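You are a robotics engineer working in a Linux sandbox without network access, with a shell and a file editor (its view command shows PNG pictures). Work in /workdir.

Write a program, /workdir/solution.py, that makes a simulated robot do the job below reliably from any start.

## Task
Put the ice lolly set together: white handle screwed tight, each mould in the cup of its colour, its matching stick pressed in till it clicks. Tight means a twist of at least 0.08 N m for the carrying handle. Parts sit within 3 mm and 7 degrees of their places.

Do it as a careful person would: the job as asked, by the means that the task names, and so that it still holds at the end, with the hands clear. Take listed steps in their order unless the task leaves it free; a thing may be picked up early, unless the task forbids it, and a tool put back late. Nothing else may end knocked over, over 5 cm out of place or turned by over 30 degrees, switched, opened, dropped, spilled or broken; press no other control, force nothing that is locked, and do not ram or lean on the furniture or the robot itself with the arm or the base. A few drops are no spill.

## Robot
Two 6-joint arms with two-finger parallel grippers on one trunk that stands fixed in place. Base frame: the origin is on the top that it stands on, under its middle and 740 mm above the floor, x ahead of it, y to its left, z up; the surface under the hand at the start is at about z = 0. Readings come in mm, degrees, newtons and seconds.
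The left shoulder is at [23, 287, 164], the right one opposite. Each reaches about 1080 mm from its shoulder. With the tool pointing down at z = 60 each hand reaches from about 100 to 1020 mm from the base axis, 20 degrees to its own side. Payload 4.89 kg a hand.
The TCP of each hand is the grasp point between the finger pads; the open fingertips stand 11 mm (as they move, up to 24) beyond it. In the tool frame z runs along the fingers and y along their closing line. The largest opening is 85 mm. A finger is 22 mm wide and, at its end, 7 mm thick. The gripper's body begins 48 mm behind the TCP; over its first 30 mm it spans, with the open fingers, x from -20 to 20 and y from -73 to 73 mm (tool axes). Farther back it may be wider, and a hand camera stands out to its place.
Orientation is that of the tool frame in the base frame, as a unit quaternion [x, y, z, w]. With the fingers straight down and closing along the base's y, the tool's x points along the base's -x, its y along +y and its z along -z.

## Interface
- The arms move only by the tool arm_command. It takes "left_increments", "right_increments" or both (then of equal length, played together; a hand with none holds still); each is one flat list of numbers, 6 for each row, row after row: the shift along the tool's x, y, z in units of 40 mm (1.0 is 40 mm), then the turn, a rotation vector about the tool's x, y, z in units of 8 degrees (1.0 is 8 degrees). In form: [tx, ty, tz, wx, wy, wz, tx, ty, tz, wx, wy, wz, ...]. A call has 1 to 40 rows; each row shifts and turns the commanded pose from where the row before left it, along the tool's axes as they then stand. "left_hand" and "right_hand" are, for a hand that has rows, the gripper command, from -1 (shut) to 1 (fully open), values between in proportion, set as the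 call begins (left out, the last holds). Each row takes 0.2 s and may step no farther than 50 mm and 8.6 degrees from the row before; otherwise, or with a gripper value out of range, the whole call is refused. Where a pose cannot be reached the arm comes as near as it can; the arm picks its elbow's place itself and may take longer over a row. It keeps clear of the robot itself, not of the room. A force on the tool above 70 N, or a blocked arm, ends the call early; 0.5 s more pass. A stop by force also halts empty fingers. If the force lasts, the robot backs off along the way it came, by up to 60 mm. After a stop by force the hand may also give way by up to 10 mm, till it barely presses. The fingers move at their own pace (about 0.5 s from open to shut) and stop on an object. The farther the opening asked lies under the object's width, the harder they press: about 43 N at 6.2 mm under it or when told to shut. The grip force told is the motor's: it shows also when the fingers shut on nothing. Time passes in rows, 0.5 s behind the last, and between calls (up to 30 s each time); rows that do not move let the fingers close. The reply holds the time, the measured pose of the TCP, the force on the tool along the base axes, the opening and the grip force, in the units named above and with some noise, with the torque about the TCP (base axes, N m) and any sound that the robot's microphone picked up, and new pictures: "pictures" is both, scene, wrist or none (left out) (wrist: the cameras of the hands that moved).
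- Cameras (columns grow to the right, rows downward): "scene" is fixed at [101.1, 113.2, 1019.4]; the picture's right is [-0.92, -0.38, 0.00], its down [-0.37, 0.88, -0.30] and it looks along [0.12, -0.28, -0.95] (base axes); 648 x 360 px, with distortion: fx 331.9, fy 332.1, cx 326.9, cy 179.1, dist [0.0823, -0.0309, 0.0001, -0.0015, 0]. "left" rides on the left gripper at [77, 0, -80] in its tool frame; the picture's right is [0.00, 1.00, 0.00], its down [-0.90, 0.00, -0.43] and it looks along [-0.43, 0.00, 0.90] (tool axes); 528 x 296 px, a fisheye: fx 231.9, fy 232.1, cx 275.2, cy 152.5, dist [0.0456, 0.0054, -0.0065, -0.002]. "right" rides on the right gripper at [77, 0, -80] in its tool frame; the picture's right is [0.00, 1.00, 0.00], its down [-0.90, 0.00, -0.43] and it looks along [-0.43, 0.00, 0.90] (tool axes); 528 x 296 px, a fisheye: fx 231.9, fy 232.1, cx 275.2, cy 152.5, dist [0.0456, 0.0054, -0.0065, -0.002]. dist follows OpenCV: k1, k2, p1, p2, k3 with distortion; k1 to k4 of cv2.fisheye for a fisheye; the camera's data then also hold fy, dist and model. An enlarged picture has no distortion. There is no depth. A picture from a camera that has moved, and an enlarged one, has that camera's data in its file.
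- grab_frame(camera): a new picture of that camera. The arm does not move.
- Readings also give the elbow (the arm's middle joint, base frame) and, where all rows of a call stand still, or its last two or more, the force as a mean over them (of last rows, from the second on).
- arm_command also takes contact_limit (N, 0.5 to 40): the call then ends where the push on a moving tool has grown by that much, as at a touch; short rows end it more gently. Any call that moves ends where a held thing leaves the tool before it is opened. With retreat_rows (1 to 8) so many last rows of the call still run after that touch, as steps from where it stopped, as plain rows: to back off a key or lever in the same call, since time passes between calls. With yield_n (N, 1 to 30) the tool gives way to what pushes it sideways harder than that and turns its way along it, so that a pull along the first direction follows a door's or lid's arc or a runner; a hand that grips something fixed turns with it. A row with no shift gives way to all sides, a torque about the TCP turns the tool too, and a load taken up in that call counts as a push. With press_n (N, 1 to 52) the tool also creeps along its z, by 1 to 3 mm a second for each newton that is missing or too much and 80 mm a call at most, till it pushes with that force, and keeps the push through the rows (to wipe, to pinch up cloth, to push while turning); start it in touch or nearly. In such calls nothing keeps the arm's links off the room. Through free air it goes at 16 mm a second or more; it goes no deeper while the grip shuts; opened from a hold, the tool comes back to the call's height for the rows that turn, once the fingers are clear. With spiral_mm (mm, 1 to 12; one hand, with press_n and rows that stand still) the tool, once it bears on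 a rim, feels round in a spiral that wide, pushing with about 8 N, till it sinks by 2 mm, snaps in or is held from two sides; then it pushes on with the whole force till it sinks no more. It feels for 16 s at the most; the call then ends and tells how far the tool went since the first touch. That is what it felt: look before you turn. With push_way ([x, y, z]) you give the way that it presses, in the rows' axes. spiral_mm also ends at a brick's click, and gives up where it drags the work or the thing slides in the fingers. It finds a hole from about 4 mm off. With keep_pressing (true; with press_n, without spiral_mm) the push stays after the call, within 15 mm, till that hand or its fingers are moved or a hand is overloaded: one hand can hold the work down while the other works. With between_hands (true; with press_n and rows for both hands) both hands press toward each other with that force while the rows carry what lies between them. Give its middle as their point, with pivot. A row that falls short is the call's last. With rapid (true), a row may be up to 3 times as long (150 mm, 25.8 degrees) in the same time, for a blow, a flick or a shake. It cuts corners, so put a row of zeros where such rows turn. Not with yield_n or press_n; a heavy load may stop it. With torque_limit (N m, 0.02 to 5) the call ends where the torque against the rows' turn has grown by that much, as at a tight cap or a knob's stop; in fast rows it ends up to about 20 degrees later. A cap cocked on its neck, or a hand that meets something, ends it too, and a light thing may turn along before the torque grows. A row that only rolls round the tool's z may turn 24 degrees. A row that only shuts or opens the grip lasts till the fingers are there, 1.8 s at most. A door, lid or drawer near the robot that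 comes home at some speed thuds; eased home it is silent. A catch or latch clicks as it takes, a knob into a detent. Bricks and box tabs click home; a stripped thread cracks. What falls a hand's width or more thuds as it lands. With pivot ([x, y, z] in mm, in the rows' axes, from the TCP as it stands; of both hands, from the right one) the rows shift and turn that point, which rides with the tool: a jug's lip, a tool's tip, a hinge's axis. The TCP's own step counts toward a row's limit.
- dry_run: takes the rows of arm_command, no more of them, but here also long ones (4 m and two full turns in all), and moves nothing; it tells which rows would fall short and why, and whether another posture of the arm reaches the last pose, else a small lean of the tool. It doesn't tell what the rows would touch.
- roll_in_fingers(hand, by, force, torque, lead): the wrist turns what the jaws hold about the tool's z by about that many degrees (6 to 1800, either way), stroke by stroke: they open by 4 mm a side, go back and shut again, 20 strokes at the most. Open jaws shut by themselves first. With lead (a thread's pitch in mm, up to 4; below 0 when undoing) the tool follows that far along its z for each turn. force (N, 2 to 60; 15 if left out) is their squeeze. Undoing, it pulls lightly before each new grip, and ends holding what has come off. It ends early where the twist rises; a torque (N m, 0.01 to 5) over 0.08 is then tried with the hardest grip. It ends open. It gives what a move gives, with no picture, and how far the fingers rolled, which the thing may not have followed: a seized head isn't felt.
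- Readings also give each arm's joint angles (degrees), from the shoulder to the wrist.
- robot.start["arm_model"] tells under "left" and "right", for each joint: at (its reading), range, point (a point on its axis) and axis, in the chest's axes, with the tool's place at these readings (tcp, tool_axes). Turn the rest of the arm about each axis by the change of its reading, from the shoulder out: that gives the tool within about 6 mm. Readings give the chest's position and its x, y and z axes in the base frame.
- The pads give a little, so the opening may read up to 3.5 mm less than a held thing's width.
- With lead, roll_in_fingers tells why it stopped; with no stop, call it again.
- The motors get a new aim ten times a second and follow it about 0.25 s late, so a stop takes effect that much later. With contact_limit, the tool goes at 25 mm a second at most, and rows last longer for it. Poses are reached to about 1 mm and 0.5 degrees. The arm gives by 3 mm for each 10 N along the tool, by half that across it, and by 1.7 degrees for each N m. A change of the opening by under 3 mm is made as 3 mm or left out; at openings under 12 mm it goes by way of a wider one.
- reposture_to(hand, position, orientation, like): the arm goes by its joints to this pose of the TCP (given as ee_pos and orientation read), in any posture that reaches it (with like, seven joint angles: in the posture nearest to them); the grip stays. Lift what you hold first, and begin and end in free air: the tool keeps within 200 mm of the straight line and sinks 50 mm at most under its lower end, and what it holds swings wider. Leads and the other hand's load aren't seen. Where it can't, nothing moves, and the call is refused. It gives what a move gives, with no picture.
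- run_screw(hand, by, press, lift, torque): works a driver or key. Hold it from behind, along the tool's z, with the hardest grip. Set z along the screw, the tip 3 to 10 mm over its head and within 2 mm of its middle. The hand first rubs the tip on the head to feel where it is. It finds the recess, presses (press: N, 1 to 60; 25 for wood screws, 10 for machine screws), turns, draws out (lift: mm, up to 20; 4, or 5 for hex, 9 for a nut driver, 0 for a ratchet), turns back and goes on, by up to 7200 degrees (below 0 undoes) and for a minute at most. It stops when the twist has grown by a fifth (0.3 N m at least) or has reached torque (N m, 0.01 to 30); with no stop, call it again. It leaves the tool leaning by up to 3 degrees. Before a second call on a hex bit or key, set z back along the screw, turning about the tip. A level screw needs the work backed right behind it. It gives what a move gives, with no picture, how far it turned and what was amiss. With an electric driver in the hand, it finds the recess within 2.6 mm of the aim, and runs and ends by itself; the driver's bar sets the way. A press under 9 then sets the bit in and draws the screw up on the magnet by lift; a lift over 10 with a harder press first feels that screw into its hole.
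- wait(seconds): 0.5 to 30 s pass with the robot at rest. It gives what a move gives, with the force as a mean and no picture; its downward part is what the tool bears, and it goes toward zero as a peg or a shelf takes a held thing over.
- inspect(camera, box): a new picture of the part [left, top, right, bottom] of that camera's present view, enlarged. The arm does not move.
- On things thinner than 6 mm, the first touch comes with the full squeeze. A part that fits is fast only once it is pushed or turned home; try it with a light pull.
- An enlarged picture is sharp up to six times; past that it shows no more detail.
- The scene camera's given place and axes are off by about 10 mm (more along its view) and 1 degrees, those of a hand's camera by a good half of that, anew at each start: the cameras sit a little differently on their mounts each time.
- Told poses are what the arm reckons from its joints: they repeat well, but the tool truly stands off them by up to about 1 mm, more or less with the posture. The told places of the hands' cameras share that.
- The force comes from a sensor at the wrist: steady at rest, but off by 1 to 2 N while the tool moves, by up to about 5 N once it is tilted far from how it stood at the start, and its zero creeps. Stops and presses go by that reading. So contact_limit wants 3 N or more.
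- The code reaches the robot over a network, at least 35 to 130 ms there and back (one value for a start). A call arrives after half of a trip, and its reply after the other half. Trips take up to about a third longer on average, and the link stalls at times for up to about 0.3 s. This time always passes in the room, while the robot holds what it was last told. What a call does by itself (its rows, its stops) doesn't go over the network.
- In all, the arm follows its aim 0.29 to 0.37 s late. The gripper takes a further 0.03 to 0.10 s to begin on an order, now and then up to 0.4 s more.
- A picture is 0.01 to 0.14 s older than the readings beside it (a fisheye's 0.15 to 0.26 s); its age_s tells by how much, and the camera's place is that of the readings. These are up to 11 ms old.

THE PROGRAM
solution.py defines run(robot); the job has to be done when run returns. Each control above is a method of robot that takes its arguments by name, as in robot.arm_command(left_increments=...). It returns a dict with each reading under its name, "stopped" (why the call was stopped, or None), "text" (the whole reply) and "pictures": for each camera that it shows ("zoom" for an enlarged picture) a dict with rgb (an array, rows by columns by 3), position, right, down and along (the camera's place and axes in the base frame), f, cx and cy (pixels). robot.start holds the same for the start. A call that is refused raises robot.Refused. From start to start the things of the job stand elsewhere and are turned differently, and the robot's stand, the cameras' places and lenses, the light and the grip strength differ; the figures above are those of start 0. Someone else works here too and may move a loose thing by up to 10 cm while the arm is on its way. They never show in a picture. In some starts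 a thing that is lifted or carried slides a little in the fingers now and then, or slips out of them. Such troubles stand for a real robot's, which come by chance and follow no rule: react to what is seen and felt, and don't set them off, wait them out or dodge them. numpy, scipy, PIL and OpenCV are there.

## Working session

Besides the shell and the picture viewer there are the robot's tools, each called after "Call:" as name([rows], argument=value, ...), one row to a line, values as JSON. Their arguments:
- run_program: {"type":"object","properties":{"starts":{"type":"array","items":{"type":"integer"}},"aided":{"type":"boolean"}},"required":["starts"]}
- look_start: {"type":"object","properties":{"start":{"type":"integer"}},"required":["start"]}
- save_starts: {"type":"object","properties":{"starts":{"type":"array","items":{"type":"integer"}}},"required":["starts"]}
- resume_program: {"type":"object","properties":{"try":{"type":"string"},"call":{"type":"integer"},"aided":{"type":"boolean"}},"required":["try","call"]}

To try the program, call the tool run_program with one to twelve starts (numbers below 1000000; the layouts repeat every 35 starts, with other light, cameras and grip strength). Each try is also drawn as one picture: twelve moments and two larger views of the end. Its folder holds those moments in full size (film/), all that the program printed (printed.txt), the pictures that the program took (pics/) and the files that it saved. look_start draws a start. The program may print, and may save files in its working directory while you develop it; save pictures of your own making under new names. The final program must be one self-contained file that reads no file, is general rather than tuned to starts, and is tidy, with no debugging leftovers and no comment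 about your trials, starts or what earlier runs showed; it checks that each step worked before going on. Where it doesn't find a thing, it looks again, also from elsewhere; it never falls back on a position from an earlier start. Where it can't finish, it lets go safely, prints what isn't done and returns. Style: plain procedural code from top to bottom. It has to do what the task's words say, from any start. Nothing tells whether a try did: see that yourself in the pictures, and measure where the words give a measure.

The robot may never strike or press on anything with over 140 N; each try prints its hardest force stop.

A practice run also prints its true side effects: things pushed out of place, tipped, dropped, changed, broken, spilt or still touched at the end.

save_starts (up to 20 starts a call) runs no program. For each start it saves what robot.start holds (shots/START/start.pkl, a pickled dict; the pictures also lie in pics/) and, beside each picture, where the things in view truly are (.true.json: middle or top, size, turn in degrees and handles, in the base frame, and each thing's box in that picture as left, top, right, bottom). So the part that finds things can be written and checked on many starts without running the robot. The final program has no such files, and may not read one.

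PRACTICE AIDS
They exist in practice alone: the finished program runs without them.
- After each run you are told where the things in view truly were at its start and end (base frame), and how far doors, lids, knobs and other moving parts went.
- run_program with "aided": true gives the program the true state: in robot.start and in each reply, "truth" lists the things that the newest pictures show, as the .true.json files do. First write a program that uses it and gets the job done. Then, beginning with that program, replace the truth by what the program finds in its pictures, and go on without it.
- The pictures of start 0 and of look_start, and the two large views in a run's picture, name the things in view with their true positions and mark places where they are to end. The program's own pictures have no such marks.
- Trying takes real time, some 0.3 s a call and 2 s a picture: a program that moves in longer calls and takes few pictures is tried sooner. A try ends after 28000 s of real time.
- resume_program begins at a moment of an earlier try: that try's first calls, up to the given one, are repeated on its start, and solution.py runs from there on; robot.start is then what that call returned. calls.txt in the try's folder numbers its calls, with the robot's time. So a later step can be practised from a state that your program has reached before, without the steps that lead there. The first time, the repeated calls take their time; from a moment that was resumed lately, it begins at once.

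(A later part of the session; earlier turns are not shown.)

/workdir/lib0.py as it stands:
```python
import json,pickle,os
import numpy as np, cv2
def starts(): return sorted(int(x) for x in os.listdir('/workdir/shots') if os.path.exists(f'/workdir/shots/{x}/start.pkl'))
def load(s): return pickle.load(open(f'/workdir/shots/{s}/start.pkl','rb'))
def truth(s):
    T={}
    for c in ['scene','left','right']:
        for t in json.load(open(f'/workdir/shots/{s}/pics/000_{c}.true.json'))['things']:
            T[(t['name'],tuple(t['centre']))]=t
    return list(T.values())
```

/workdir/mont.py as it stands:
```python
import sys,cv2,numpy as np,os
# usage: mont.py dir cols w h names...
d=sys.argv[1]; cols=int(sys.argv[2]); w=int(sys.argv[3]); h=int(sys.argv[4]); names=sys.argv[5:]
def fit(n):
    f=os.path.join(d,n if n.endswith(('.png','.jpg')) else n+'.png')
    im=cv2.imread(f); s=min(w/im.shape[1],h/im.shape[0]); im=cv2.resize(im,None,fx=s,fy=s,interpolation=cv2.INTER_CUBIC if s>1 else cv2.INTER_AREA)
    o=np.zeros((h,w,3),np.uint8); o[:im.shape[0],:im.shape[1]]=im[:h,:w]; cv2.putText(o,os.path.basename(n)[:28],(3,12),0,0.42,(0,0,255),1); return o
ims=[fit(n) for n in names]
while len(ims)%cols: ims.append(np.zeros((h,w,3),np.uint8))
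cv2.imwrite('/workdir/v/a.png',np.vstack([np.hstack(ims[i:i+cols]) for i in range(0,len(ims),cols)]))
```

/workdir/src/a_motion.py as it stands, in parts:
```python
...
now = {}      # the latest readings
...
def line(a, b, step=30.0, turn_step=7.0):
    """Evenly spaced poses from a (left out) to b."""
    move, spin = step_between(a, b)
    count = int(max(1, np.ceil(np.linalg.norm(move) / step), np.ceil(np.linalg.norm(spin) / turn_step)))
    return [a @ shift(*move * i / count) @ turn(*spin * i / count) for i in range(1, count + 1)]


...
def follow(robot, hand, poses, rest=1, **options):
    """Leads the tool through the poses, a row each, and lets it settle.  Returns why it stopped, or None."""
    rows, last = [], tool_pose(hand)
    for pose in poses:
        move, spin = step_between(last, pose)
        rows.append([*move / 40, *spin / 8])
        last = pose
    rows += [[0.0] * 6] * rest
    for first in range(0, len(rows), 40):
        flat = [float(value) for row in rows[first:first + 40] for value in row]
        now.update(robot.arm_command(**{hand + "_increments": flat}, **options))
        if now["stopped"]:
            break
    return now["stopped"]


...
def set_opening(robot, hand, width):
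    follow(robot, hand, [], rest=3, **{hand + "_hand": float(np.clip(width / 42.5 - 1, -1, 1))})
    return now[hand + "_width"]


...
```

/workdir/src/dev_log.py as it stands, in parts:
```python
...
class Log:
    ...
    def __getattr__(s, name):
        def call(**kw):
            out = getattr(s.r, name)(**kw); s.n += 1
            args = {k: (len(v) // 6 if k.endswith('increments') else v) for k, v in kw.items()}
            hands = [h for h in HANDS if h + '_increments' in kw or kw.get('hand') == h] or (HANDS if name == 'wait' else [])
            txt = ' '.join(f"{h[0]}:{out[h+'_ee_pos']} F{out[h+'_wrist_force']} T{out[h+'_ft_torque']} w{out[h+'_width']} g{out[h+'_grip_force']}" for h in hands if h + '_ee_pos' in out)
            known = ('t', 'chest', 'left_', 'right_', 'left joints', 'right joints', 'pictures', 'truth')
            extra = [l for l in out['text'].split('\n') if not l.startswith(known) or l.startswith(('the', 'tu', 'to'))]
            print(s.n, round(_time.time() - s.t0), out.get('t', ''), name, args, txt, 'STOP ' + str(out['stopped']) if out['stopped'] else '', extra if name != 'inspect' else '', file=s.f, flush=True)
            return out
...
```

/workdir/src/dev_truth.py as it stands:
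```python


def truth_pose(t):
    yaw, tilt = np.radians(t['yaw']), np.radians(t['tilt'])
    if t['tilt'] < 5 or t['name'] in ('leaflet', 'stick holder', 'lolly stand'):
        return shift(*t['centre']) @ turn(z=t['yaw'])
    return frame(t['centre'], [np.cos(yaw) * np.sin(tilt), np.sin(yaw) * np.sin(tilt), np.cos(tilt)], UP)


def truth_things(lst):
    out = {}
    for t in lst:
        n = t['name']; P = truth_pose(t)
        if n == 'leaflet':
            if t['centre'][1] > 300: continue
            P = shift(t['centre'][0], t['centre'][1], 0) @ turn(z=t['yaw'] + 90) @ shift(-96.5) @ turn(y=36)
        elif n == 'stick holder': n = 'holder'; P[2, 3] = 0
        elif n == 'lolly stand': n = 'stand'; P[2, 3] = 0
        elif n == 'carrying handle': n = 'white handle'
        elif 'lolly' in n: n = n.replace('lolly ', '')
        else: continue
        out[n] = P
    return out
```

```bash
cd /workdir; cut -c1-330 runs/008_start35/log.txt | grep -v inspect | sed 's/arm_command //; s/_increments//' | sed -n '8,80p'; echo; cut -c1-330 runs/008_start70/log.txt | grep -v inspect | sed 's/arm_command //; s/_increments//' | tail -22; python3 mont.py runs/008_start35 5 380 380 blu_0hover blu_2lift blu_3giver blu_4taker blu_6giver blu_7taker s0 s1 whi_0hover whi_3giver whi_4taker whi_6giver whi_7taker h0 h1
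```

```text
10 24 17.2 {'left': 5} l:[225.8, -85.5, 136.1] F[0.1, -0.2, 0.0] T[0.03, 0.01, 0.01] w36.0 g35.6  []
12 31 20.7 {'left': 14, 'contact_limit': 6} l:[224.6, -84.6, 91.6] F[0.0, 0.2, 0.9] T[0.03, 0.04, 0.02] w36.0 g35.3 STOP stopped in row 14 (left hand): the force on the tool changed by as much as was asked; the commanded pose now lies on the row's line, as far along as the tool got ["stopped in row 14 (lef
13 32 21.8 wait {'seconds': 0.5} l:[224.6, -84.6, 91.6] F[-0.2, 0.2, 0.3] T[0.0, 0.0, 0.02] w36.0 g36.3 r:[400.1, -400.3, 339.8] F[0.8, -0.2, -0.4] T[0.04, 0.12, 0.0] w85.2 g0.0  []
14 34 23.3 {'left': 3, 'left_hand': 0.2705882352941176} l:[224.6, -84.6, 91.6] F[-0.1, -0.3, 0.0] T[0.05, 0.01, 0.02] w54.5 g0.0  []
15 36 25.1 {'left': 5} l:[225.5, -84.3, 191.7] F[0.0, -0.3, 0.1] T[0.05, 0.01, -0.03] w54.5 g0.0  []
17 41 28.9 {'left': 14} l:[400.7, 399.0, 340.7] F[0.2, -0.5, 0.2] T[0.08, 0.03, 0.01] w54.5 g0.0  []
18 43 31.3 {'right': 3, 'right_hand': -0.388235294117647} r:[400.2, -400.2, 339.7] F[0.7, -0.2, -0.3] T[0.03, 0.1, -0.01] w26.0 g0.1  []
19 46 34.7 {'right': 13} r:[471.1, -102.0, 158.2] F[0.0, -0.4, -0.1] T[0.06, -0.01, 0.0] w26.0 g0.0  []
21 50 36.8 {'right': 6} r:[471.5, -102.2, 48.3] F[0.2, -0.4, 0.0] T[0.05, 0.03, 0.0] w26.0 g0.0  []
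23 53 38.5 {'right': 3, 'right_hand': -1.0} r:[471.5, -102.1, 48.4] F[-0.2, 0.1, 0.0] T[-0.04, -0.03, 0.0] w4.0 g31.8  []
24 56 40.0 {'right': 4} r:[472.3, -102.4, 117.9] F[-0.1, 0.1, -0.9] T[0.0, 0.0, -0.02] w4.0 g31.9  []
26 69 48.2 {'right': 34} r:[420.9, 167.1, 116.2] F[-0.3, -0.1, 2.4] T[-0.33, -0.02, -0.01] w4.0 g32.1  []
27 72 49.8 {'left': 3, 'left_hand': -0.15294117647058825} l:[400.9, 398.9, 340.7] F[0.3, -0.3, 0.0] T[0.04, 0.05, 0.01] w36.5 g0.0  []
28 76 52.2 {'left': 8} l:[420.1, 282.8, 213.3] F[0.9, -1.6, 3.0] T[0.36, 0.11, -0.09] w36.5 g0.1  []
31 81  grab_frame {'camera': 'scene'}   []
32 84 54.5 {'left': 6} l:[419.5, 224.4, 155.8] F[1.2, -1.4, 2.7] T[0.33, 0.15, -0.1] w36.5 g0.1  []
33 86 56.0 {'left': 3, 'left_hand': -1.0} l:[419.6, 225.1, 155.7] F[1.7, 1.8, 3.0] T[0.55, 0.16, -0.03] w18.0 g35.1  []
34 89 57.2 wait {'seconds': 0.5} l:[419.5, 225.1, 155.7] F[1.6, 1.1, 3.1] T[0.88, 0.15, -0.05] w18.0 g35.9 r:[421.0, 166.3, 116.8] F[-0.7, -1.8, 3.6] T[-0.74, -0.04, -0.01] w4.0 g31.9  []
35 91 58.7 {'right': 3, 'right_hand': -0.24705882352941178} r:[420.5, 167.1, 116.9] F[-0.3, 0.7, 2.9] T[-0.42, -0.01, 0.0] w32.0 g0.0  []
36 94 60.4 {'right': 5} r:[420.2, 85.8, 155.6] F[-0.4, 0.6, 2.4] T[-0.35, -0.02, -0.03] w32.0 g0.0  []
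39 104 65.5 {'right': 20} r:[401.2, -400.7, 338.9] F[0.3, 0.2, -0.3] T[-0.02, 0.05, -0.01] w32.0 g0.0  []
40 111 69.8 {'left': 17} l:[226.5, -85.4, 191.5] F[0.1, 0.2, 0.3] T[-0.04, 0.01, 0.01] w18.0 g35.8  []
42 114 71.5 {'left': 4} l:[225.6, -84.4, 139.7] F[0.2, -0.1, -0.1] T[0.0, 0.02, 0.02] w18.0 g35.8  []
43 119 73.9 {'left': 10, 'contact_limit': 5} l:[225.3, -84.4, 121.1] F[-1.3, 0.7, -0.6] T[0.09, 0.19, 0.01] w18.0 g35.5 STOP stopped in row 9 (left hand): the force on the tool changed by as much as was asked; the commanded pose now lies on the row's line, as far along as the tool got ['heard: snap', "stop
44 123 76.2 {'left': 8, 'press_n': 10} l:[225.2, -84.9, 120.4] F[-2.1, 1.8, 10.0] T[0.19, 0.1, 0.0] w18.0 g36.1  []
45 127 78.6 {'left': 8, 'press_n': 20} l:[225.3, -85.3, 120.2] F[-2.8, 3.7, 19.5] T[0.26, 0.19, 0.0] w18.0 g35.7  []
46 131 80.9 {'left': 8, 'press_n': 30} l:[225.6, -85.4, 120.1] F[-3.9, 4.7, 29.0] T[0.29, 0.22, -0.01] w18.0 g36.4  []
47 134 83.3 {'left': 3, 'left_hand': -0.15294117647058825} l:[225.4, -85.3, 120.6] F[0.2, -0.2, 0.0] T[0.03, 0.03, -0.01] w35.5 g0.1  []
48 136 85.2 {'left': 6} l:[225.1, -84.0, 208.5] F[0.1, 0.1, 0.0] T[-0.04, 0.02, -0.01] w35.5 g0.0  []
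50 141 89.0 {'left': 14} l:[399.2, 399.8, 341.2] F[0.1, -0.4, 0.3] T[0.06, 0.04, -0.01] w35.5 g0.0  []
51 142 90.6 {'right': 3, 'right_hand': -0.24705882352941178} r:[401.5, -400.6, 338.7] F[0.4, 0.0, -0.5] T[0.0, 0.07, -0.01] w32.0 g0.1  []
52 147 95.4 {'right': 20} r:[436.8, 26.2, 140.3] F[0.0, -0.6, -0.3] T[0.1, 0.0, 0.01] w32.0 g0.1  []
54 150 97.5 {'right': 6} r:[436.9, 25.6, 32.0] F[-0.3, -0.4, -0.3] T[0.05, -0.06, 0.0] w32.0 g0.1  []
56 155 99.2 {'right': 3, 'right_hand': -1.0} r:[436.8, 25.6, 32.1] F[-0.4, -0.2, -0.4] T[0.04, -0.07, 0.0] w14.5 g35.7  []
57 158 100.7 {'right': 4} r:[436.6, 25.4, 100.7] F[0.0, -0.1, -1.4] T[0.01, 0.0, -0.02] w14.5 g35.7  []
59 169 104.5 {'right': 12} r:[420.5, -15.1, 134.4] F[-0.1, 0.3, 1.5] T[-0.25, 0.0, -0.02] w14.5 g35.7  []
60 173 106.0 {'left': 3, 'left_hand': 0.12941176470588234} l:[399.3, 399.7, 341.2] F[0.2, -0.6, 0.0] T[0.1, 0.06, 0.0] w47.5 g0.1  []
61 179 108.7 {'left': 9} l:[418.0, 78.7, 238.7] F[1.0, -0.8, 2.2] T[0.21, 0.13, -0.08] w47.5 g0.0  []
64 184  grab_frame {'camera': 'scene'}   []
65 189 110.8 {'left': 5} l:[419.9, 31.6, 174.7] F[1.0, -1.3, 2.7] T[0.31, 0.16, -0.08] w47.5 g0.0  []
66 192 112.5 {'left': 3, 'left_hand': -1.0} l:[420.0, 32.1, 174.8] F[0.6, 2.2, 2.6] T[0.18, 0.14, -0.09] w30.0 g35.7  []
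67 195 113.7 wait {'seconds': 0.5} l:[420.0, 32.0, 174.8] F[0.2, 1.8, 3.1] T[0.68, 0.06, -0.11] w30.0 g36.5 r:[420.9, -16.3, 134.3] F[0.4, -2.4, 1.0] T[-0.59, 0.08, -0.01] w14.5 g35.7  []
68 197 115.2 {'right': 3, 'right_hand': -0.10588235294117643} r:[420.5, -15.1, 134.2] F[-0.5, 0.2, 2.1] T[-0.27, -0.03, -0.04] w38.0 g0.0  []
69 201 116.9 {'right': 5} r:[421.7, -89.4, 185.2] F[-0.3, 0.2, 1.7] T[-0.21, -0.02, -0.03] w38.0 g0.1  []
72 213 121.4 {'right': 17} r:[401.6, -399.3, 341.4] F[0.2, 0.2, -0.6] T[-0.03, 0.04, -0.02] w38.0 g0.1  []
73 219 123.9 {'left': 8} l:[276.2, -110.6, 218.9] F[0.0, 0.1, -0.1] T[0.0, 0.01, 0.01] w30.0 g36.1  []
74 222 125.4 {'left': 4} l:[276.9, -110.6, 163.3] F[-0.2, 0.0, -0.3] T[0.0, 0.01, 0.02] w30.0 g35.6  []
76 229 128.3 {'left': 14, 'contact_limit': 4} l:[277.0, -109.9, 147.6] F[-0.3, 0.6, 0.4] T[-0.06, 0.02, 0.0] w30.0 g35.9 STOP stopped in row 11 (left hand): the force on the tool changed by as much as was asked; the commanded pose now lies on the row's line, as far along as the tool got ["stopped in row 11
78 234 129.5 wait {'seconds': 0.5} l:[277.1, -110.2, 147.7] F[-0.2, 0.6, 0.5] T[-0.21, -0.03, 0.0] w30.0 g36.0 r:[401.5, -399.3, 341.4] F[0.5, 0.4, -0.7] T[-0.05, 0.09, -0.01] w38.0 g0.1  []

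47 132 78.5 {'left': 3, 'left_hand': -0.15294117647058825} l:[225.7, -86.0, 121.5] F[0.7, -0.2, 0.1] T[0.04, 0.09, 0.0] w35.6 g0.1  []
48 133 80.3 {'left': 6} l:[225.1, -83.1, 208.4] F[0.2, -0.2, 0.7] T[0.04, 0.02, 0.0] w35.6 g0.2  []
50 138 83.9 {'left': 14} l:[400.3, 399.0, 341.5] F[0.9, -0.1, 0.7] T[0.03, 0.11, 0.0] w35.6 g0.0  []
51 139 85.4 {'right': 3, 'right_hand': -0.24705882352941178} r:[401.9, -399.9, 340.4] F[0.1, 0.7, -0.3] T[-0.08, 0.03, 0.0] w32.0 g0.1  []
52 144 90.2 {'right': 20} r:[435.4, 26.4, 140.9] F[0.1, 0.2, -0.6] T[-0.03, 0.01, 0.0] w32.0 g0.0  []
54 148 92.1 {'right': 6} r:[436.6, 26.7, 31.4] F[-0.5, 0.1, 0.0] T[-0.01, -0.07, 0.02] w32.0 g0.0  []
56 152 93.6 {'right': 3, 'right_hand': -1.0} r:[436.6, 26.6, 31.4] F[-0.4, -0.1, 0.1] T[0.02, -0.05, 0.01] w0.0 g31.9  []
57 155 95.0 {'right': 4} r:[437.0, 25.4, 100.7] F[0.2, 0.5, -0.8] T[-0.07, 0.03, -0.01] w0.0 g32.4  []
59 162 98.7 {'right': 12} r:[419.9, -14.5, 134.5] F[-2.3, 2.4, 0.4] T[-0.31, -0.23, -0.24] w0.0 g32.2  []
60 166 100.2 {'left': 3, 'left_hand': 0.12941176470588234} l:[400.4, 398.9, 341.4] F[0.6, -0.2, 0.9] T[0.03, 0.07, 0.0] w47.5 g0.1  []
61 170 102.7 {'left': 9} l:[419.6, 78.3, 238.8] F[1.2, 0.6, -1.1] T[-0.19, 0.1, -0.07] w47.5 g0.0  []
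64 175  grab_frame {'camera': 'scene'}   []
65 179 104.5 {'left': 5} l:[419.9, 31.5, 174.1] F[0.9, 0.8, -1.9] T[-0.27, 0.07, -0.05] w47.5 g0.0  []
66 181 106.2 {'left': 3, 'left_hand': -1.0} l:[419.9, 31.5, 174.2] F[1.0, -0.1, -2.1] T[-0.2, 0.09, -0.06] w0.0 g32.1  []
67 183 107.2 wait {'seconds': 0.5} l:[419.9, 31.5, 174.2] F[1.0, 0.0, -2.2] T[-0.21, 0.1, -0.06] w0.0 g32.1 r:[420.0, -14.5, 134.5] F[-2.3, 2.7, 0.6] T[-0.34, -0.23, -0.24] w0.0 g31.9  []
68 186 108.7 {'right': 3, 'right_hand': -0.10588235294117643} r:[420.0, -14.5, 134.4] F[-2.3, 2.5, 0.5] T[-0.31, -0.22, -0.24] w38.0 g0.2  []
69 190 110.3 {'right': 5} r:[419.5, -88.1, 185.7] F[-2.1, 2.2, 0.3] T[-0.28, -0.2, -0.22] w38.0 g0.2  []
72 200 114.6 {'right': 17} r:[400.4, -401.1, 338.8] F[-0.1, 0.0, -1.2] T[0.01, -0.01, 0.0] w38.0 g0.1  []
73 205 116.9 {'left': 8} l:[276.4, -110.5, 219.3] F[0.3, 0.0, 0.1] T[0.02, 0.05, 0.0] w0.0 g33.0  []
74 207 118.4 {'left': 4} l:[277.5, -110.5, 163.7] F[-0.2, -0.6, 1.3] T[0.08, -0.03, 0.01] w0.0 g32.2  []
76 215 121.9 {'left': 14, 'contact_limit': 4} l:[277.6, -110.8, 139.2] F[0.1, 0.0, 0.4] T[0.01, 0.02, 0.0] w0.0 g32.1  []
78 219 123.0 wait {'seconds': 0.5} l:[277.6, -110.8, 139.3] F[0.1, 0.1, 0.3] T[0.0, 0.02, 0.0] w0.0 g32.2 r:[400.4, -401.1, 338.6] F[-0.1, 0.1, -0.7] T[0.0, 0.0, 0.01] w38.0 g0.0  []
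```

View /workdir/v/a.png

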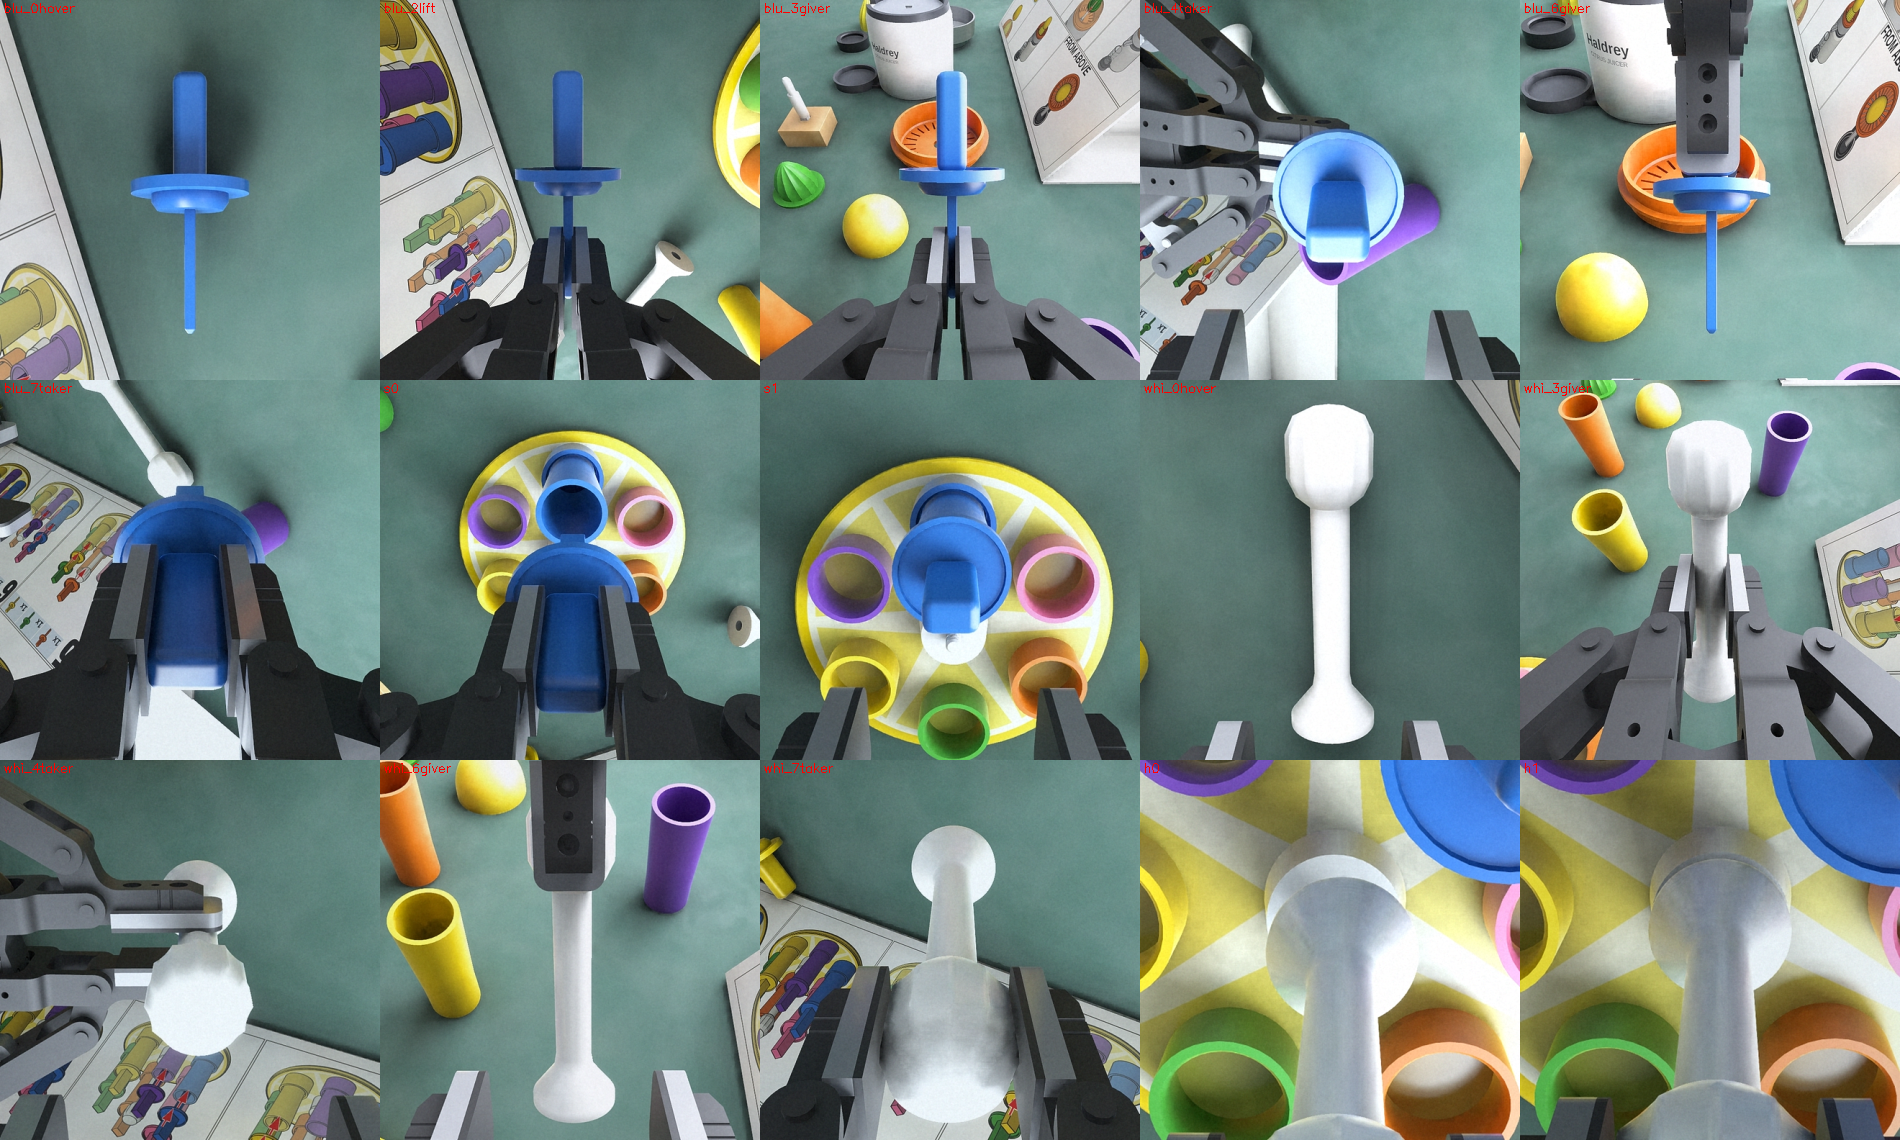

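```bash
cd /workdir; ls -l --time-style=full-iso runs/008_start35/log.txt runs/008_start70/log.txt runs/008_start35/m0.png runs/008_start70/m0.png; cat > src/exp2.py <<'E'

def run(robot):
    robot=Log(robot)
    now.update(robot.start)
    def tr(r):
        for t in r.get('truth',[]):
            if t['name'] in ('lolly stand','carrying handle'): print('  ',{k:v for k,v in t.items() if k!='box'})
    for i in range(4):
        r=robot.roll_in_fingers(hand='left',by=720,force=20,torque=0.12,lead=1.25); now.update(r)
        print([l for l in r['text'].split('\n') if not l.startswith(('right','chest','left_j','left_el','left_or'))])
        tr(robot.grab_frame(camera='left'))
E
cat src/a_motion.py src/c_grasp.py src/dev_truth.py src/dev_log.py src/exp2.py > solution.py
```

```text
-rw-r--r-- 1 agent agent  10060 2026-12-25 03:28:47.230915749 +0000 runs/008_start35/log.txt
-rw-r--r-- 1 agent agent 400363 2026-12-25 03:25:06.193403823 +0000 runs/008_start35/m0.png
-rw-r--r-- 1 agent agent   9730 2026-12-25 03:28:33.055120149 +0000 runs/008_start70/log.txt
-rw-r--r-- 1 agent agent 259425 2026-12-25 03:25:06.117403819 +0000 runs/008_start70/m0.png
```

Call:
resume_program(try="008_start35", call=78, aided=true)

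```text
start 35: the program ran to its end; ended at 230 s after 8 calls; force stops 0; side effects: none; picture: runs/009_start35/film.png
truly, at the start (base frame, mm): lolly stand middle [277.0, -111.0, 19.0], turned -87.0 degrees; yellow lolly mould middle [343.0, 61.0, 41.0], turned -66.0 degrees; green lolly mould middle [125.0, -188.0, 41.0], turned -98.0 degrees; orange lolly mould middle [303.0, 170.0, 41.0], turned 74.0 degrees; pink lolly mould middle [148.0, 122.0, 41.0], turned 82.0 degrees; blue lolly mould middle [140.0, -70.0, 41.0], turned -138.0 degrees; purple lolly mould middle [484.0, 143.0, 41.0], turned -77.0 degrees; carrying handle middle [440.0, 30.0, 16.0], turned 50.0 degrees; yellow lolly stick middle [474.0, -272.0, 24.0], turned 23.0 degrees; green lolly stick middle [147.0, -256.0, 24.0], turned 178.0 degrees; orange lolly stick middle [399.0, -465.0, 24.0], turned 100.0 degrees; pink lolly stick middle [246.0, -461.0, 24.0], turned 168.0 degrees; blue lolly stick middle [466.0, -128.0, 24.0], turned -102.0 degrees; purple lolly stick middle [486.0, -369.0, 24.0], turned 2.0 degrees; leaflet middle [613.0, -135.0, 133.0], turned -90.0 degrees; small lemon half middle [350.0, 260.0, 18.0], turned -90.0 degrees
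truly, at the end (base frame, mm): lolly stand middle [275.0, -111.0, 19.0], turned -105.0 degrees; yellow lolly mould middle [343.0, 61.0, 41.0], turned -66.0 degrees; green lolly mould middle [125.0, -188.0, 41.0], turned -98.0 degrees; orange lolly mould middle [303.0, 170.0, 41.0], turned 74.0 degrees; pink lolly mould middle [148.0, 122.0, 41.0], turned 82.0 degrees; blue lolly mould middle [233.0, -68.0, 49.0], turned 176.0 degrees; purple lolly mould middle [484.0, 143.0, 41.0], turned -77.0 degrees; carrying handle middle [275.0, -111.0, 86.0], turned -102.0 degrees; yellow lolly stick middle [474.0, -272.0, 24.0], turned 23.0 degrees; green lolly stick middle [147.0, -256.0, 24.0], turned 178.0 degrees; orange lolly stick middle [399.0, -465.0, 24.0], turned 100.0 degrees; pink lolly stick middle [246.0, -461.0, 24.0], turned 168.0 degrees; blue lolly stick middle [233.0, -68.0, 85.0], turned -135.0 degrees; purple lolly stick middle [486.0, -369.0, 24.0], turned 2.0 degrees; stick holder middle [314.0, -350.0, 31.0], turned -90.0 degrees; leaflet middle [613.0, -135.0, 133.0], turned -90.0 degrees
['t: 171.1', 'left_ee_pos: [275.4, -110.3, 144.0]', 'left_wrist_force: [-0.3, 0.2, -0.2]', 'left_mean force: [-0.34, 0.18, -0.17]', 'left_ft_torque: [-0.03, -0.05, 0.0]', 'left_width: 44.0', 'left_grip_force: 0.1', 'fingers rolled: 720.0', 'strokes: 5']
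   {'name': 'lolly stand', 'centre': [275.0, -110.0, 19.0], 'size': [176.0, 176.0, 38.0], 'yaw': -90.0, 'tilt': 0, 'foot_top_z': [0.0, 38.0]}
   {'name': 'carrying handle', 'centre': [275.0, -110.0, 88.0], 'size': [34.0, 34.0, 120.0], 'yaw': -88.0, 'tilt': 0, 'foot_top_z': [28.0, 148.0]}
['t: 206.0', 'left_ee_pos: [275.4, -110.7, 143.3]', 'left_wrist_force: [-0.5, 0.0, 0.2]', 'left_mean force: [-0.24, -0.02, 0.21]', 'left_ft_torque: [0.0, -0.05, 0.01]', 'left_width: 44.5', 'left_grip_force: 0.0', 'fingers rolled: 336.0', 'strokes: 4', 'stopped: the twist at the wrist rose to the torque asked for']
   {'name': 'lolly stand', 'centre': [276.0, -111.0, 19.0], 'size': [176.0, 176.0, 38.0], 'yaw': -100.0, 'tilt': 0, 'foot_top_z': [0.0, 38.0]}
   {'name': 'carrying handle', 'centre': [276.0, -111.0, 86.0], 'size': [34.0, 34.0, 120.0], 'yaw': -96.0, 'tilt': 0, 'foot_top_z': [26.0, 146.0]}
['t: 217.6', 'left_ee_pos: [275.3, -110.7, 143.6]', 'left_wrist_force: [-0.4, 0.3, 0.1]', 'left_mean force: [-0.25, 0.27, 0.04]', 'left_ft_torque: [-0.05, -0.04, 0.03]', 'left_width: 44.5', 'left_grip_force: 0.2', 'fingers rolled: 1.0', 'strokes: 2', 'stopped: the twist at the wrist rose to the torque asked for']
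   {'name': 'lolly stand', 'centre': [276.0, -111.0, 19.0], 'size': [176.0, 176.0, 38.0], 'yaw': -101.0, 'tilt': 0, 'foot_top_z': [0.0, 38.0]}
   {'name': 'carrying handle', 'centre': [276.0, -111.0, 86.0], 'size': [34.0, 34.0, 120.0], 'yaw': -99.0, 'tilt': 0, 'foot_top_z': [26.0, 146.0]}
['t: 229.6', 'left_ee_pos: [274.9, -110.4, 144.1]', 'left_wrist_force: [-0.1, 0.0, 0.1]', 'left_mean force: [-0.16, -0.14, 0.04]', 'left_ft_torque: [0.0, -0.01, -0.01]', 'left_width: 44.5', 'left_grip_force: 0.1', 'fingers rolled: 1.0', 'strokes: 2', 'stopped: the twist at the wrist rose to the torque asked for']
   {'name': 'lolly stand', 'centre': [275.0, -111.0, 19.0], 'size': [176.0, 176.0, 38.0], 'yaw': -105.0, 'tilt': 0, 'foot_top_z': [0.0, 38.0]}
   {'name': 'carrying handle', 'centre': [275.0, -111.0, 86.0], 'size': [34.0, 34.0, 120.0], 'yaw': -102.0, 'tilt': 0, 'foot_top_z': [26.0, 146.0]}
```

```bash
cd /workdir; cat > src/exp2.py <<'E'

def roll(robot,h,by,step,**kw):
    n=int(np.ceil(abs(by)/step)); now.update(robot.arm_command(**{h+'_increments':[0,0,0,0,0,by/n/8]*n+[0]*6},**kw))
def run(robot):
    robot=Log(robot); h='left'
    now.update(robot.start)
    def tr():
        r=robot.grab_frame(camera='left')
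        print('  ',[(t['centre'],t['yaw']) for t in r['truth'] if t['name'] in ('lolly stand','carrying handle')], now['left_joint angles'][6])
    total=0
    while total<1020:
        q6=now['left_joint angles'][6]
        by=min(q6+165,1020-total)
        roll(robot,h,by,24,press_n=8,torque_limit=0.15); total+=q6-now['left_joint angles'][6]; print(total,now['stopped']); tr()
        if now['stopped']: break
        set_opening(robot,h,40)
        roll(robot,h,now['left_joint angles'][6]-165,24)
        set_opening(robot,h,0)
    roll(robot,h,150,4,press_n=15,torque_limit=0.12); print(now['stopped'],now['left_ft_torque']); tr()
    for i in range(25):
        roll(robot,h,2 if i<15 else 6,2,press_n=25,keep_pressing=True); print(i,now['left_joint angles'][6],now['left_ft_torque'],now['left_wrist_force'],[l for l in now['text'].split('\n') if 'heard' in l])
        if i%4==0: tr()
E
cat src/a_motion.py src/c_grasp.py src/dev_truth.py src/dev_log.py src/exp2.py > solution.py
```

```text
(no output)
```

Call:
resume_program(try="008_start35", call=78, aided=true)

```text
start 35: the program ran to its end; ended at 226 s after 69 calls; force stops 0; side effects: il handle is still touched; picture: runs/010_start35/film.png
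truly, at the start (base frame, mm): lolly stand middle [277.0, -111.0, 19.0], turned -87.0 degrees; yellow lolly mould middle [343.0, 61.0, 41.0], turned -66.0 degrees; green lolly mould middle [125.0, -188.0, 41.0], turned -98.0 degrees; orange lolly mould middle [303.0, 170.0, 41.0], turned 74.0 degrees; pink lolly mould middle [148.0, 122.0, 41.0], turned 82.0 degrees; blue lolly mould middle [140.0, -70.0, 41.0], turned -138.0 degrees; purple lolly mould middle [484.0, 143.0, 41.0], turned -77.0 degrees; carrying handle middle [440.0, 30.0, 16.0], turned 50.0 degrees; yellow lolly stick middle [474.0, -272.0, 24.0], turned 23.0 degrees; green lolly stick middle [147.0, -256.0, 24.0], turned 178.0 degrees; orange lolly stick middle [399.0, -465.0, 24.0], turned 100.0 degrees; pink lolly stick middle [246.0, -461.0, 24.0], turned 168.0 degrees; blue lolly stick middle [466.0, -128.0, 24.0], turned -102.0 degrees; purple lolly stick middle [486.0, -369.0, 24.0], turned 2.0 degrees; leaflet middle [613.0, -135.0, 133.0], turned -90.0 degrees; small lemon half middle [350.0, 260.0, 18.0], turned -90.0 degrees
truly, at the end (base frame, mm): lolly stand middle [280.0, -112.0, 19.0], turned -91.0 degrees; yellow lolly mould middle [343.0, 61.0, 41.0], turned -66.0 degrees; green lolly mould middle [125.0, -188.0, 41.0], turned -98.0 degrees; orange lolly mould middle [303.0, 170.0, 41.0], turned 74.0 degrees; pink lolly mould middle [148.0, 122.0, 41.0], turned 82.0 degrees; blue lolly mould middle [229.0, -82.0, 49.0], turned -170.0 degrees; purple lolly mould middle [484.0, 143.0, 41.0], turned -77.0 degrees; carrying handle middle [280.0, -112.0, 86.0], turned -92.0 degrees; yellow lolly stick middle [474.0, -272.0, 24.0], turned 23.0 degrees; green lolly stick middle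 [147.0, -256.0, 24.0], turned 178.0 degrees; orange lolly stick middle [399.0, -465.0, 24.0], turned 100.0 degrees; pink lolly stick middle [246.0, -461.0, 24.0], turned 168.0 degrees; blue lolly stick middle [229.0, -82.0, 85.0], turned -121.0 degrees; purple lolly stick middle [486.0, -369.0, 24.0], turned 2.0 degrees; stick holder middle [314.0, -350.0, 31.0], turned -90.0 degrees; leaflet middle [613.0, -135.0, 133.0], turned -90.0 degrees
0], 50.0)] -164.8
551.3 None
   [([277.0, -111.0, 19.0], -86.0), ([277.0, -111.0, 89.0], 81.0)] -164.7
881.4 None
   [([277.0, -111.0, 19.0], -86.0), ([277.0, -111.0, 87.0], 111.0)] -165.1
1019.6999999999999 None
   [([277.0, -111.0, 19.0], -86.0), ([277.0, -111.0, 86.0], -28.0)] 26.8
1019.6999999999999 None
   [([277.0, -111.0, 19.0], -86.0), ([277.0, -111.0, 86.0], -27.0)] 164.6
1019.6999999999999 None
   [([277.0, -111.0, 19.0], -86.0), ([277.0, -111.0, 86.0], -27.0)] 164.6
1020.0999999999999 None
   [([277.0, -111.0, 19.0], -86.0), ([277.0, -111.0, 86.0], -27.0)] 164.6
stopped in row 14 (left hand): the torque grew by the amount asked; the commanded pose is now the measured one [0.06, 0.08, -0.13]
   [([277.0, -111.0, 19.0], -86.0), ([277.0, -111.0, 86.0], -77.0)] 115.6
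0 114.3 [0.02, 0.07, 0.13] [-3.4, 5.3, 21.9] []
   [([277.0, -111.0, 19.0], -86.0), ([277.0, -111.0, 86.0], -78.0)] 114.3
1 112.0 [-0.06, -0.06, 0.07] [-4.1, 5.7, 22.2] []
2 110.1 [0.06, 0.02, 0.14] [-2.8, 4.6, 19.5] []
3 108.5 [-0.01, 0.13, 0.16] [-2.3, 2.4, 22.0] []
4 106.1 [-0.01, 0.1, 0.17] [-2.6, 2.4, 23.9] []
   [([277.0, -111.0, 19.0], -86.0), ([277.0, -111.0, 86.0], -81.0)] 106.1
5 104.3 [-0.02, 0.07, 0.16] [-2.6, 2.9, 23.9] []
6 102.5 [0.04, 0.09, 0.14] [-2.0, 2.2, 23.8] []
7 100.6 [-0.02, 0.08, 0.15] [-2.5, 2.8, 24.6] []
8 98.7 [0.03, 0.07, 0.19] [-2.7, 2.4, 24.1] []
   [([277.0, -111.0, 19.0], -86.0), ([277.0, -111.0, 86.0], -87.0)] 98.7
9 96.5 [0.04, 0.1, 0.27] [-2.3, 2.1, 23.0] []
10 94.4 [0.0, 0.06, 0.25] [-2.8, 2.0, 19.8] []
11 92.7 [0.05, 0.05, 0.45] [-3.0, 2.8, 24.3] []
12 90.8 [0.19, 0.04, 0.39] [-3.7, 2.2, 24.7] []
   [([277.0, -111.0, 19.0], -87.0), ([277.0, -111.0, 86.0], -88.0)] 90.8
13 89.0 [0.19, 0.1, 0.43] [-2.8, 1.9, 24.2] []
14 87.1 [0.25, 0.12, 0.46] [-2.8, 1.8, 24.5] []
15 81.5 [0.17, 0.1, 0.61] [-6.0, 1.5, 24.1] []
16 75.7 [0.01, 0.07, 0.8] [-5.6, 2.6, 24.6] []
   [([278.0, -111.0, 19.0], -87.0), ([278.0, -111.0, 86.0], -88.0)] 75.7
17 69.9 [-0.01, -0.12, 1.0] [-7.4, 3.1, 24.5] []
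18 64.5 [0.06, -0.13, 1.42] [-2.8, 3.4, 24.4] []
19 57.1 [0.12, 0.08, 0.56] [-0.8, 3.7, 24.6] []
20 51.2 [-0.01, 0.1, 0.7] [-0.6, 4.6, 24.2] []
   [([280.0, -111.0, 19.0], -90.0), ([280.0, -112.0, 86.0], -91.0)] 51.2
21 45.7 [0.02, -0.19, 0.82] [-1.7, 4.6, 24.3] []
22 39.0 [-0.05, -0.07, 0.68] [-1.7, 4.7, 24.1] []
23 34.5 [-0.01, 0.0, 1.3] [-1.4, 7.3, 27.2] []
24 27.2 [-0.11, -0.01, 0.65] [0.5, 6.0, 24.0] []
   [([280.0, -112.0, 19.0], -91.0), ([280.0, -112.0, 86.0], -92.0)] 27.2
```

```bash
cd /workdir
cat > t3.py <<'E'
from lib0 import *
def ray(p,u,v,z):
    K=np.array([[p['f'],0,p['cx']],[0,p['fy'],p['cy']],[0,0,1]]); n=cv2.undistortPoints(np.array([[[u,v]]],float),K,np.array(p['dist']))[0,0]
    d=n[0]*p['right']+n[1]*p['down']+p['along']; return np.round(p['position']+d*(z-p['position'][2])/d[2])
ims=[]
for s in [0,2,9,32,22,11]:
    st=load(s); p=st['pictures']['scene']; print(s,[t['centre'] for t in truth(s) if 'lemon' in t['name'] or 'holder' in t['name']],st['right_ee_pos'])
    if s==22: continue
    K=np.array([[p['f'],0,p['cx']],[0,p['fy'],p['cy']],[0,0,1]]); R=np.array([p['right'],p['down'],p['along']])
    row=[]
    for z in (0,-740):
        xs,ys=np.meshgrid(np.arange(1000,-400,-4.),np.arange(200,-1000,-4.),indexing='ij'); X=np.stack([xs,ys,xs*0+z],-1).reshape(-1,3)
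        uv=cv2.projectPoints((X-p['position'])@R.T,np.zeros(3),np.zeros(3),K,np.array(p['dist']))[0].reshape(*xs.shape,2).astype(np.float32)
        im=cv2.remap(p['rgb'][:,:,::-1].copy(),uv,None,cv2.INTER_LINEAR)
        for y in range(-900,-400,100): cv2.line(im,((200-y)//4,0),((200-y)//4,350),(0,0,255) if y==-600 else (255,255,0),1)
        for x in (700,800): cv2.line(im,(0,(1000-x)//4),(300,(1000-x)//4),(255,255,0),1)
        row.append(im)
    ims.append(np.vstack(row))
cv2.imwrite('v/b.png',np.hstack(ims))
E
python3 t3.py; python3 mont.py runs/008_start70 5 300 300 whi_0hover whi_1at blu_0hover blu_4taker m0;  python3 -c "
import cv2,numpy as np; cv2.imwrite('v/a.png',np.vstack([cv2.imread('v/b.png'),cv2.imread('v/a.png')]))"
```

```text
0 [[314.0, -350.0, 31.0]] [559.3, -380.7, 272.9]
2 [[260.0, -200.0, 31.0]] [478.2, -293.1, 309.8]
9 [[310.0, -250.0, 31.0]] [522.4, -205.4, 246.7]
32 [[350.0, 410.0, 18.0]] [550.9, -106.8, 287.2]
22 [[310.0, -250.0, 31.0]] [349.0, -440.1, 336.6]
11 [[310.0, -250.0, 31.0]] [453.4, -330.0, 325.9]
```

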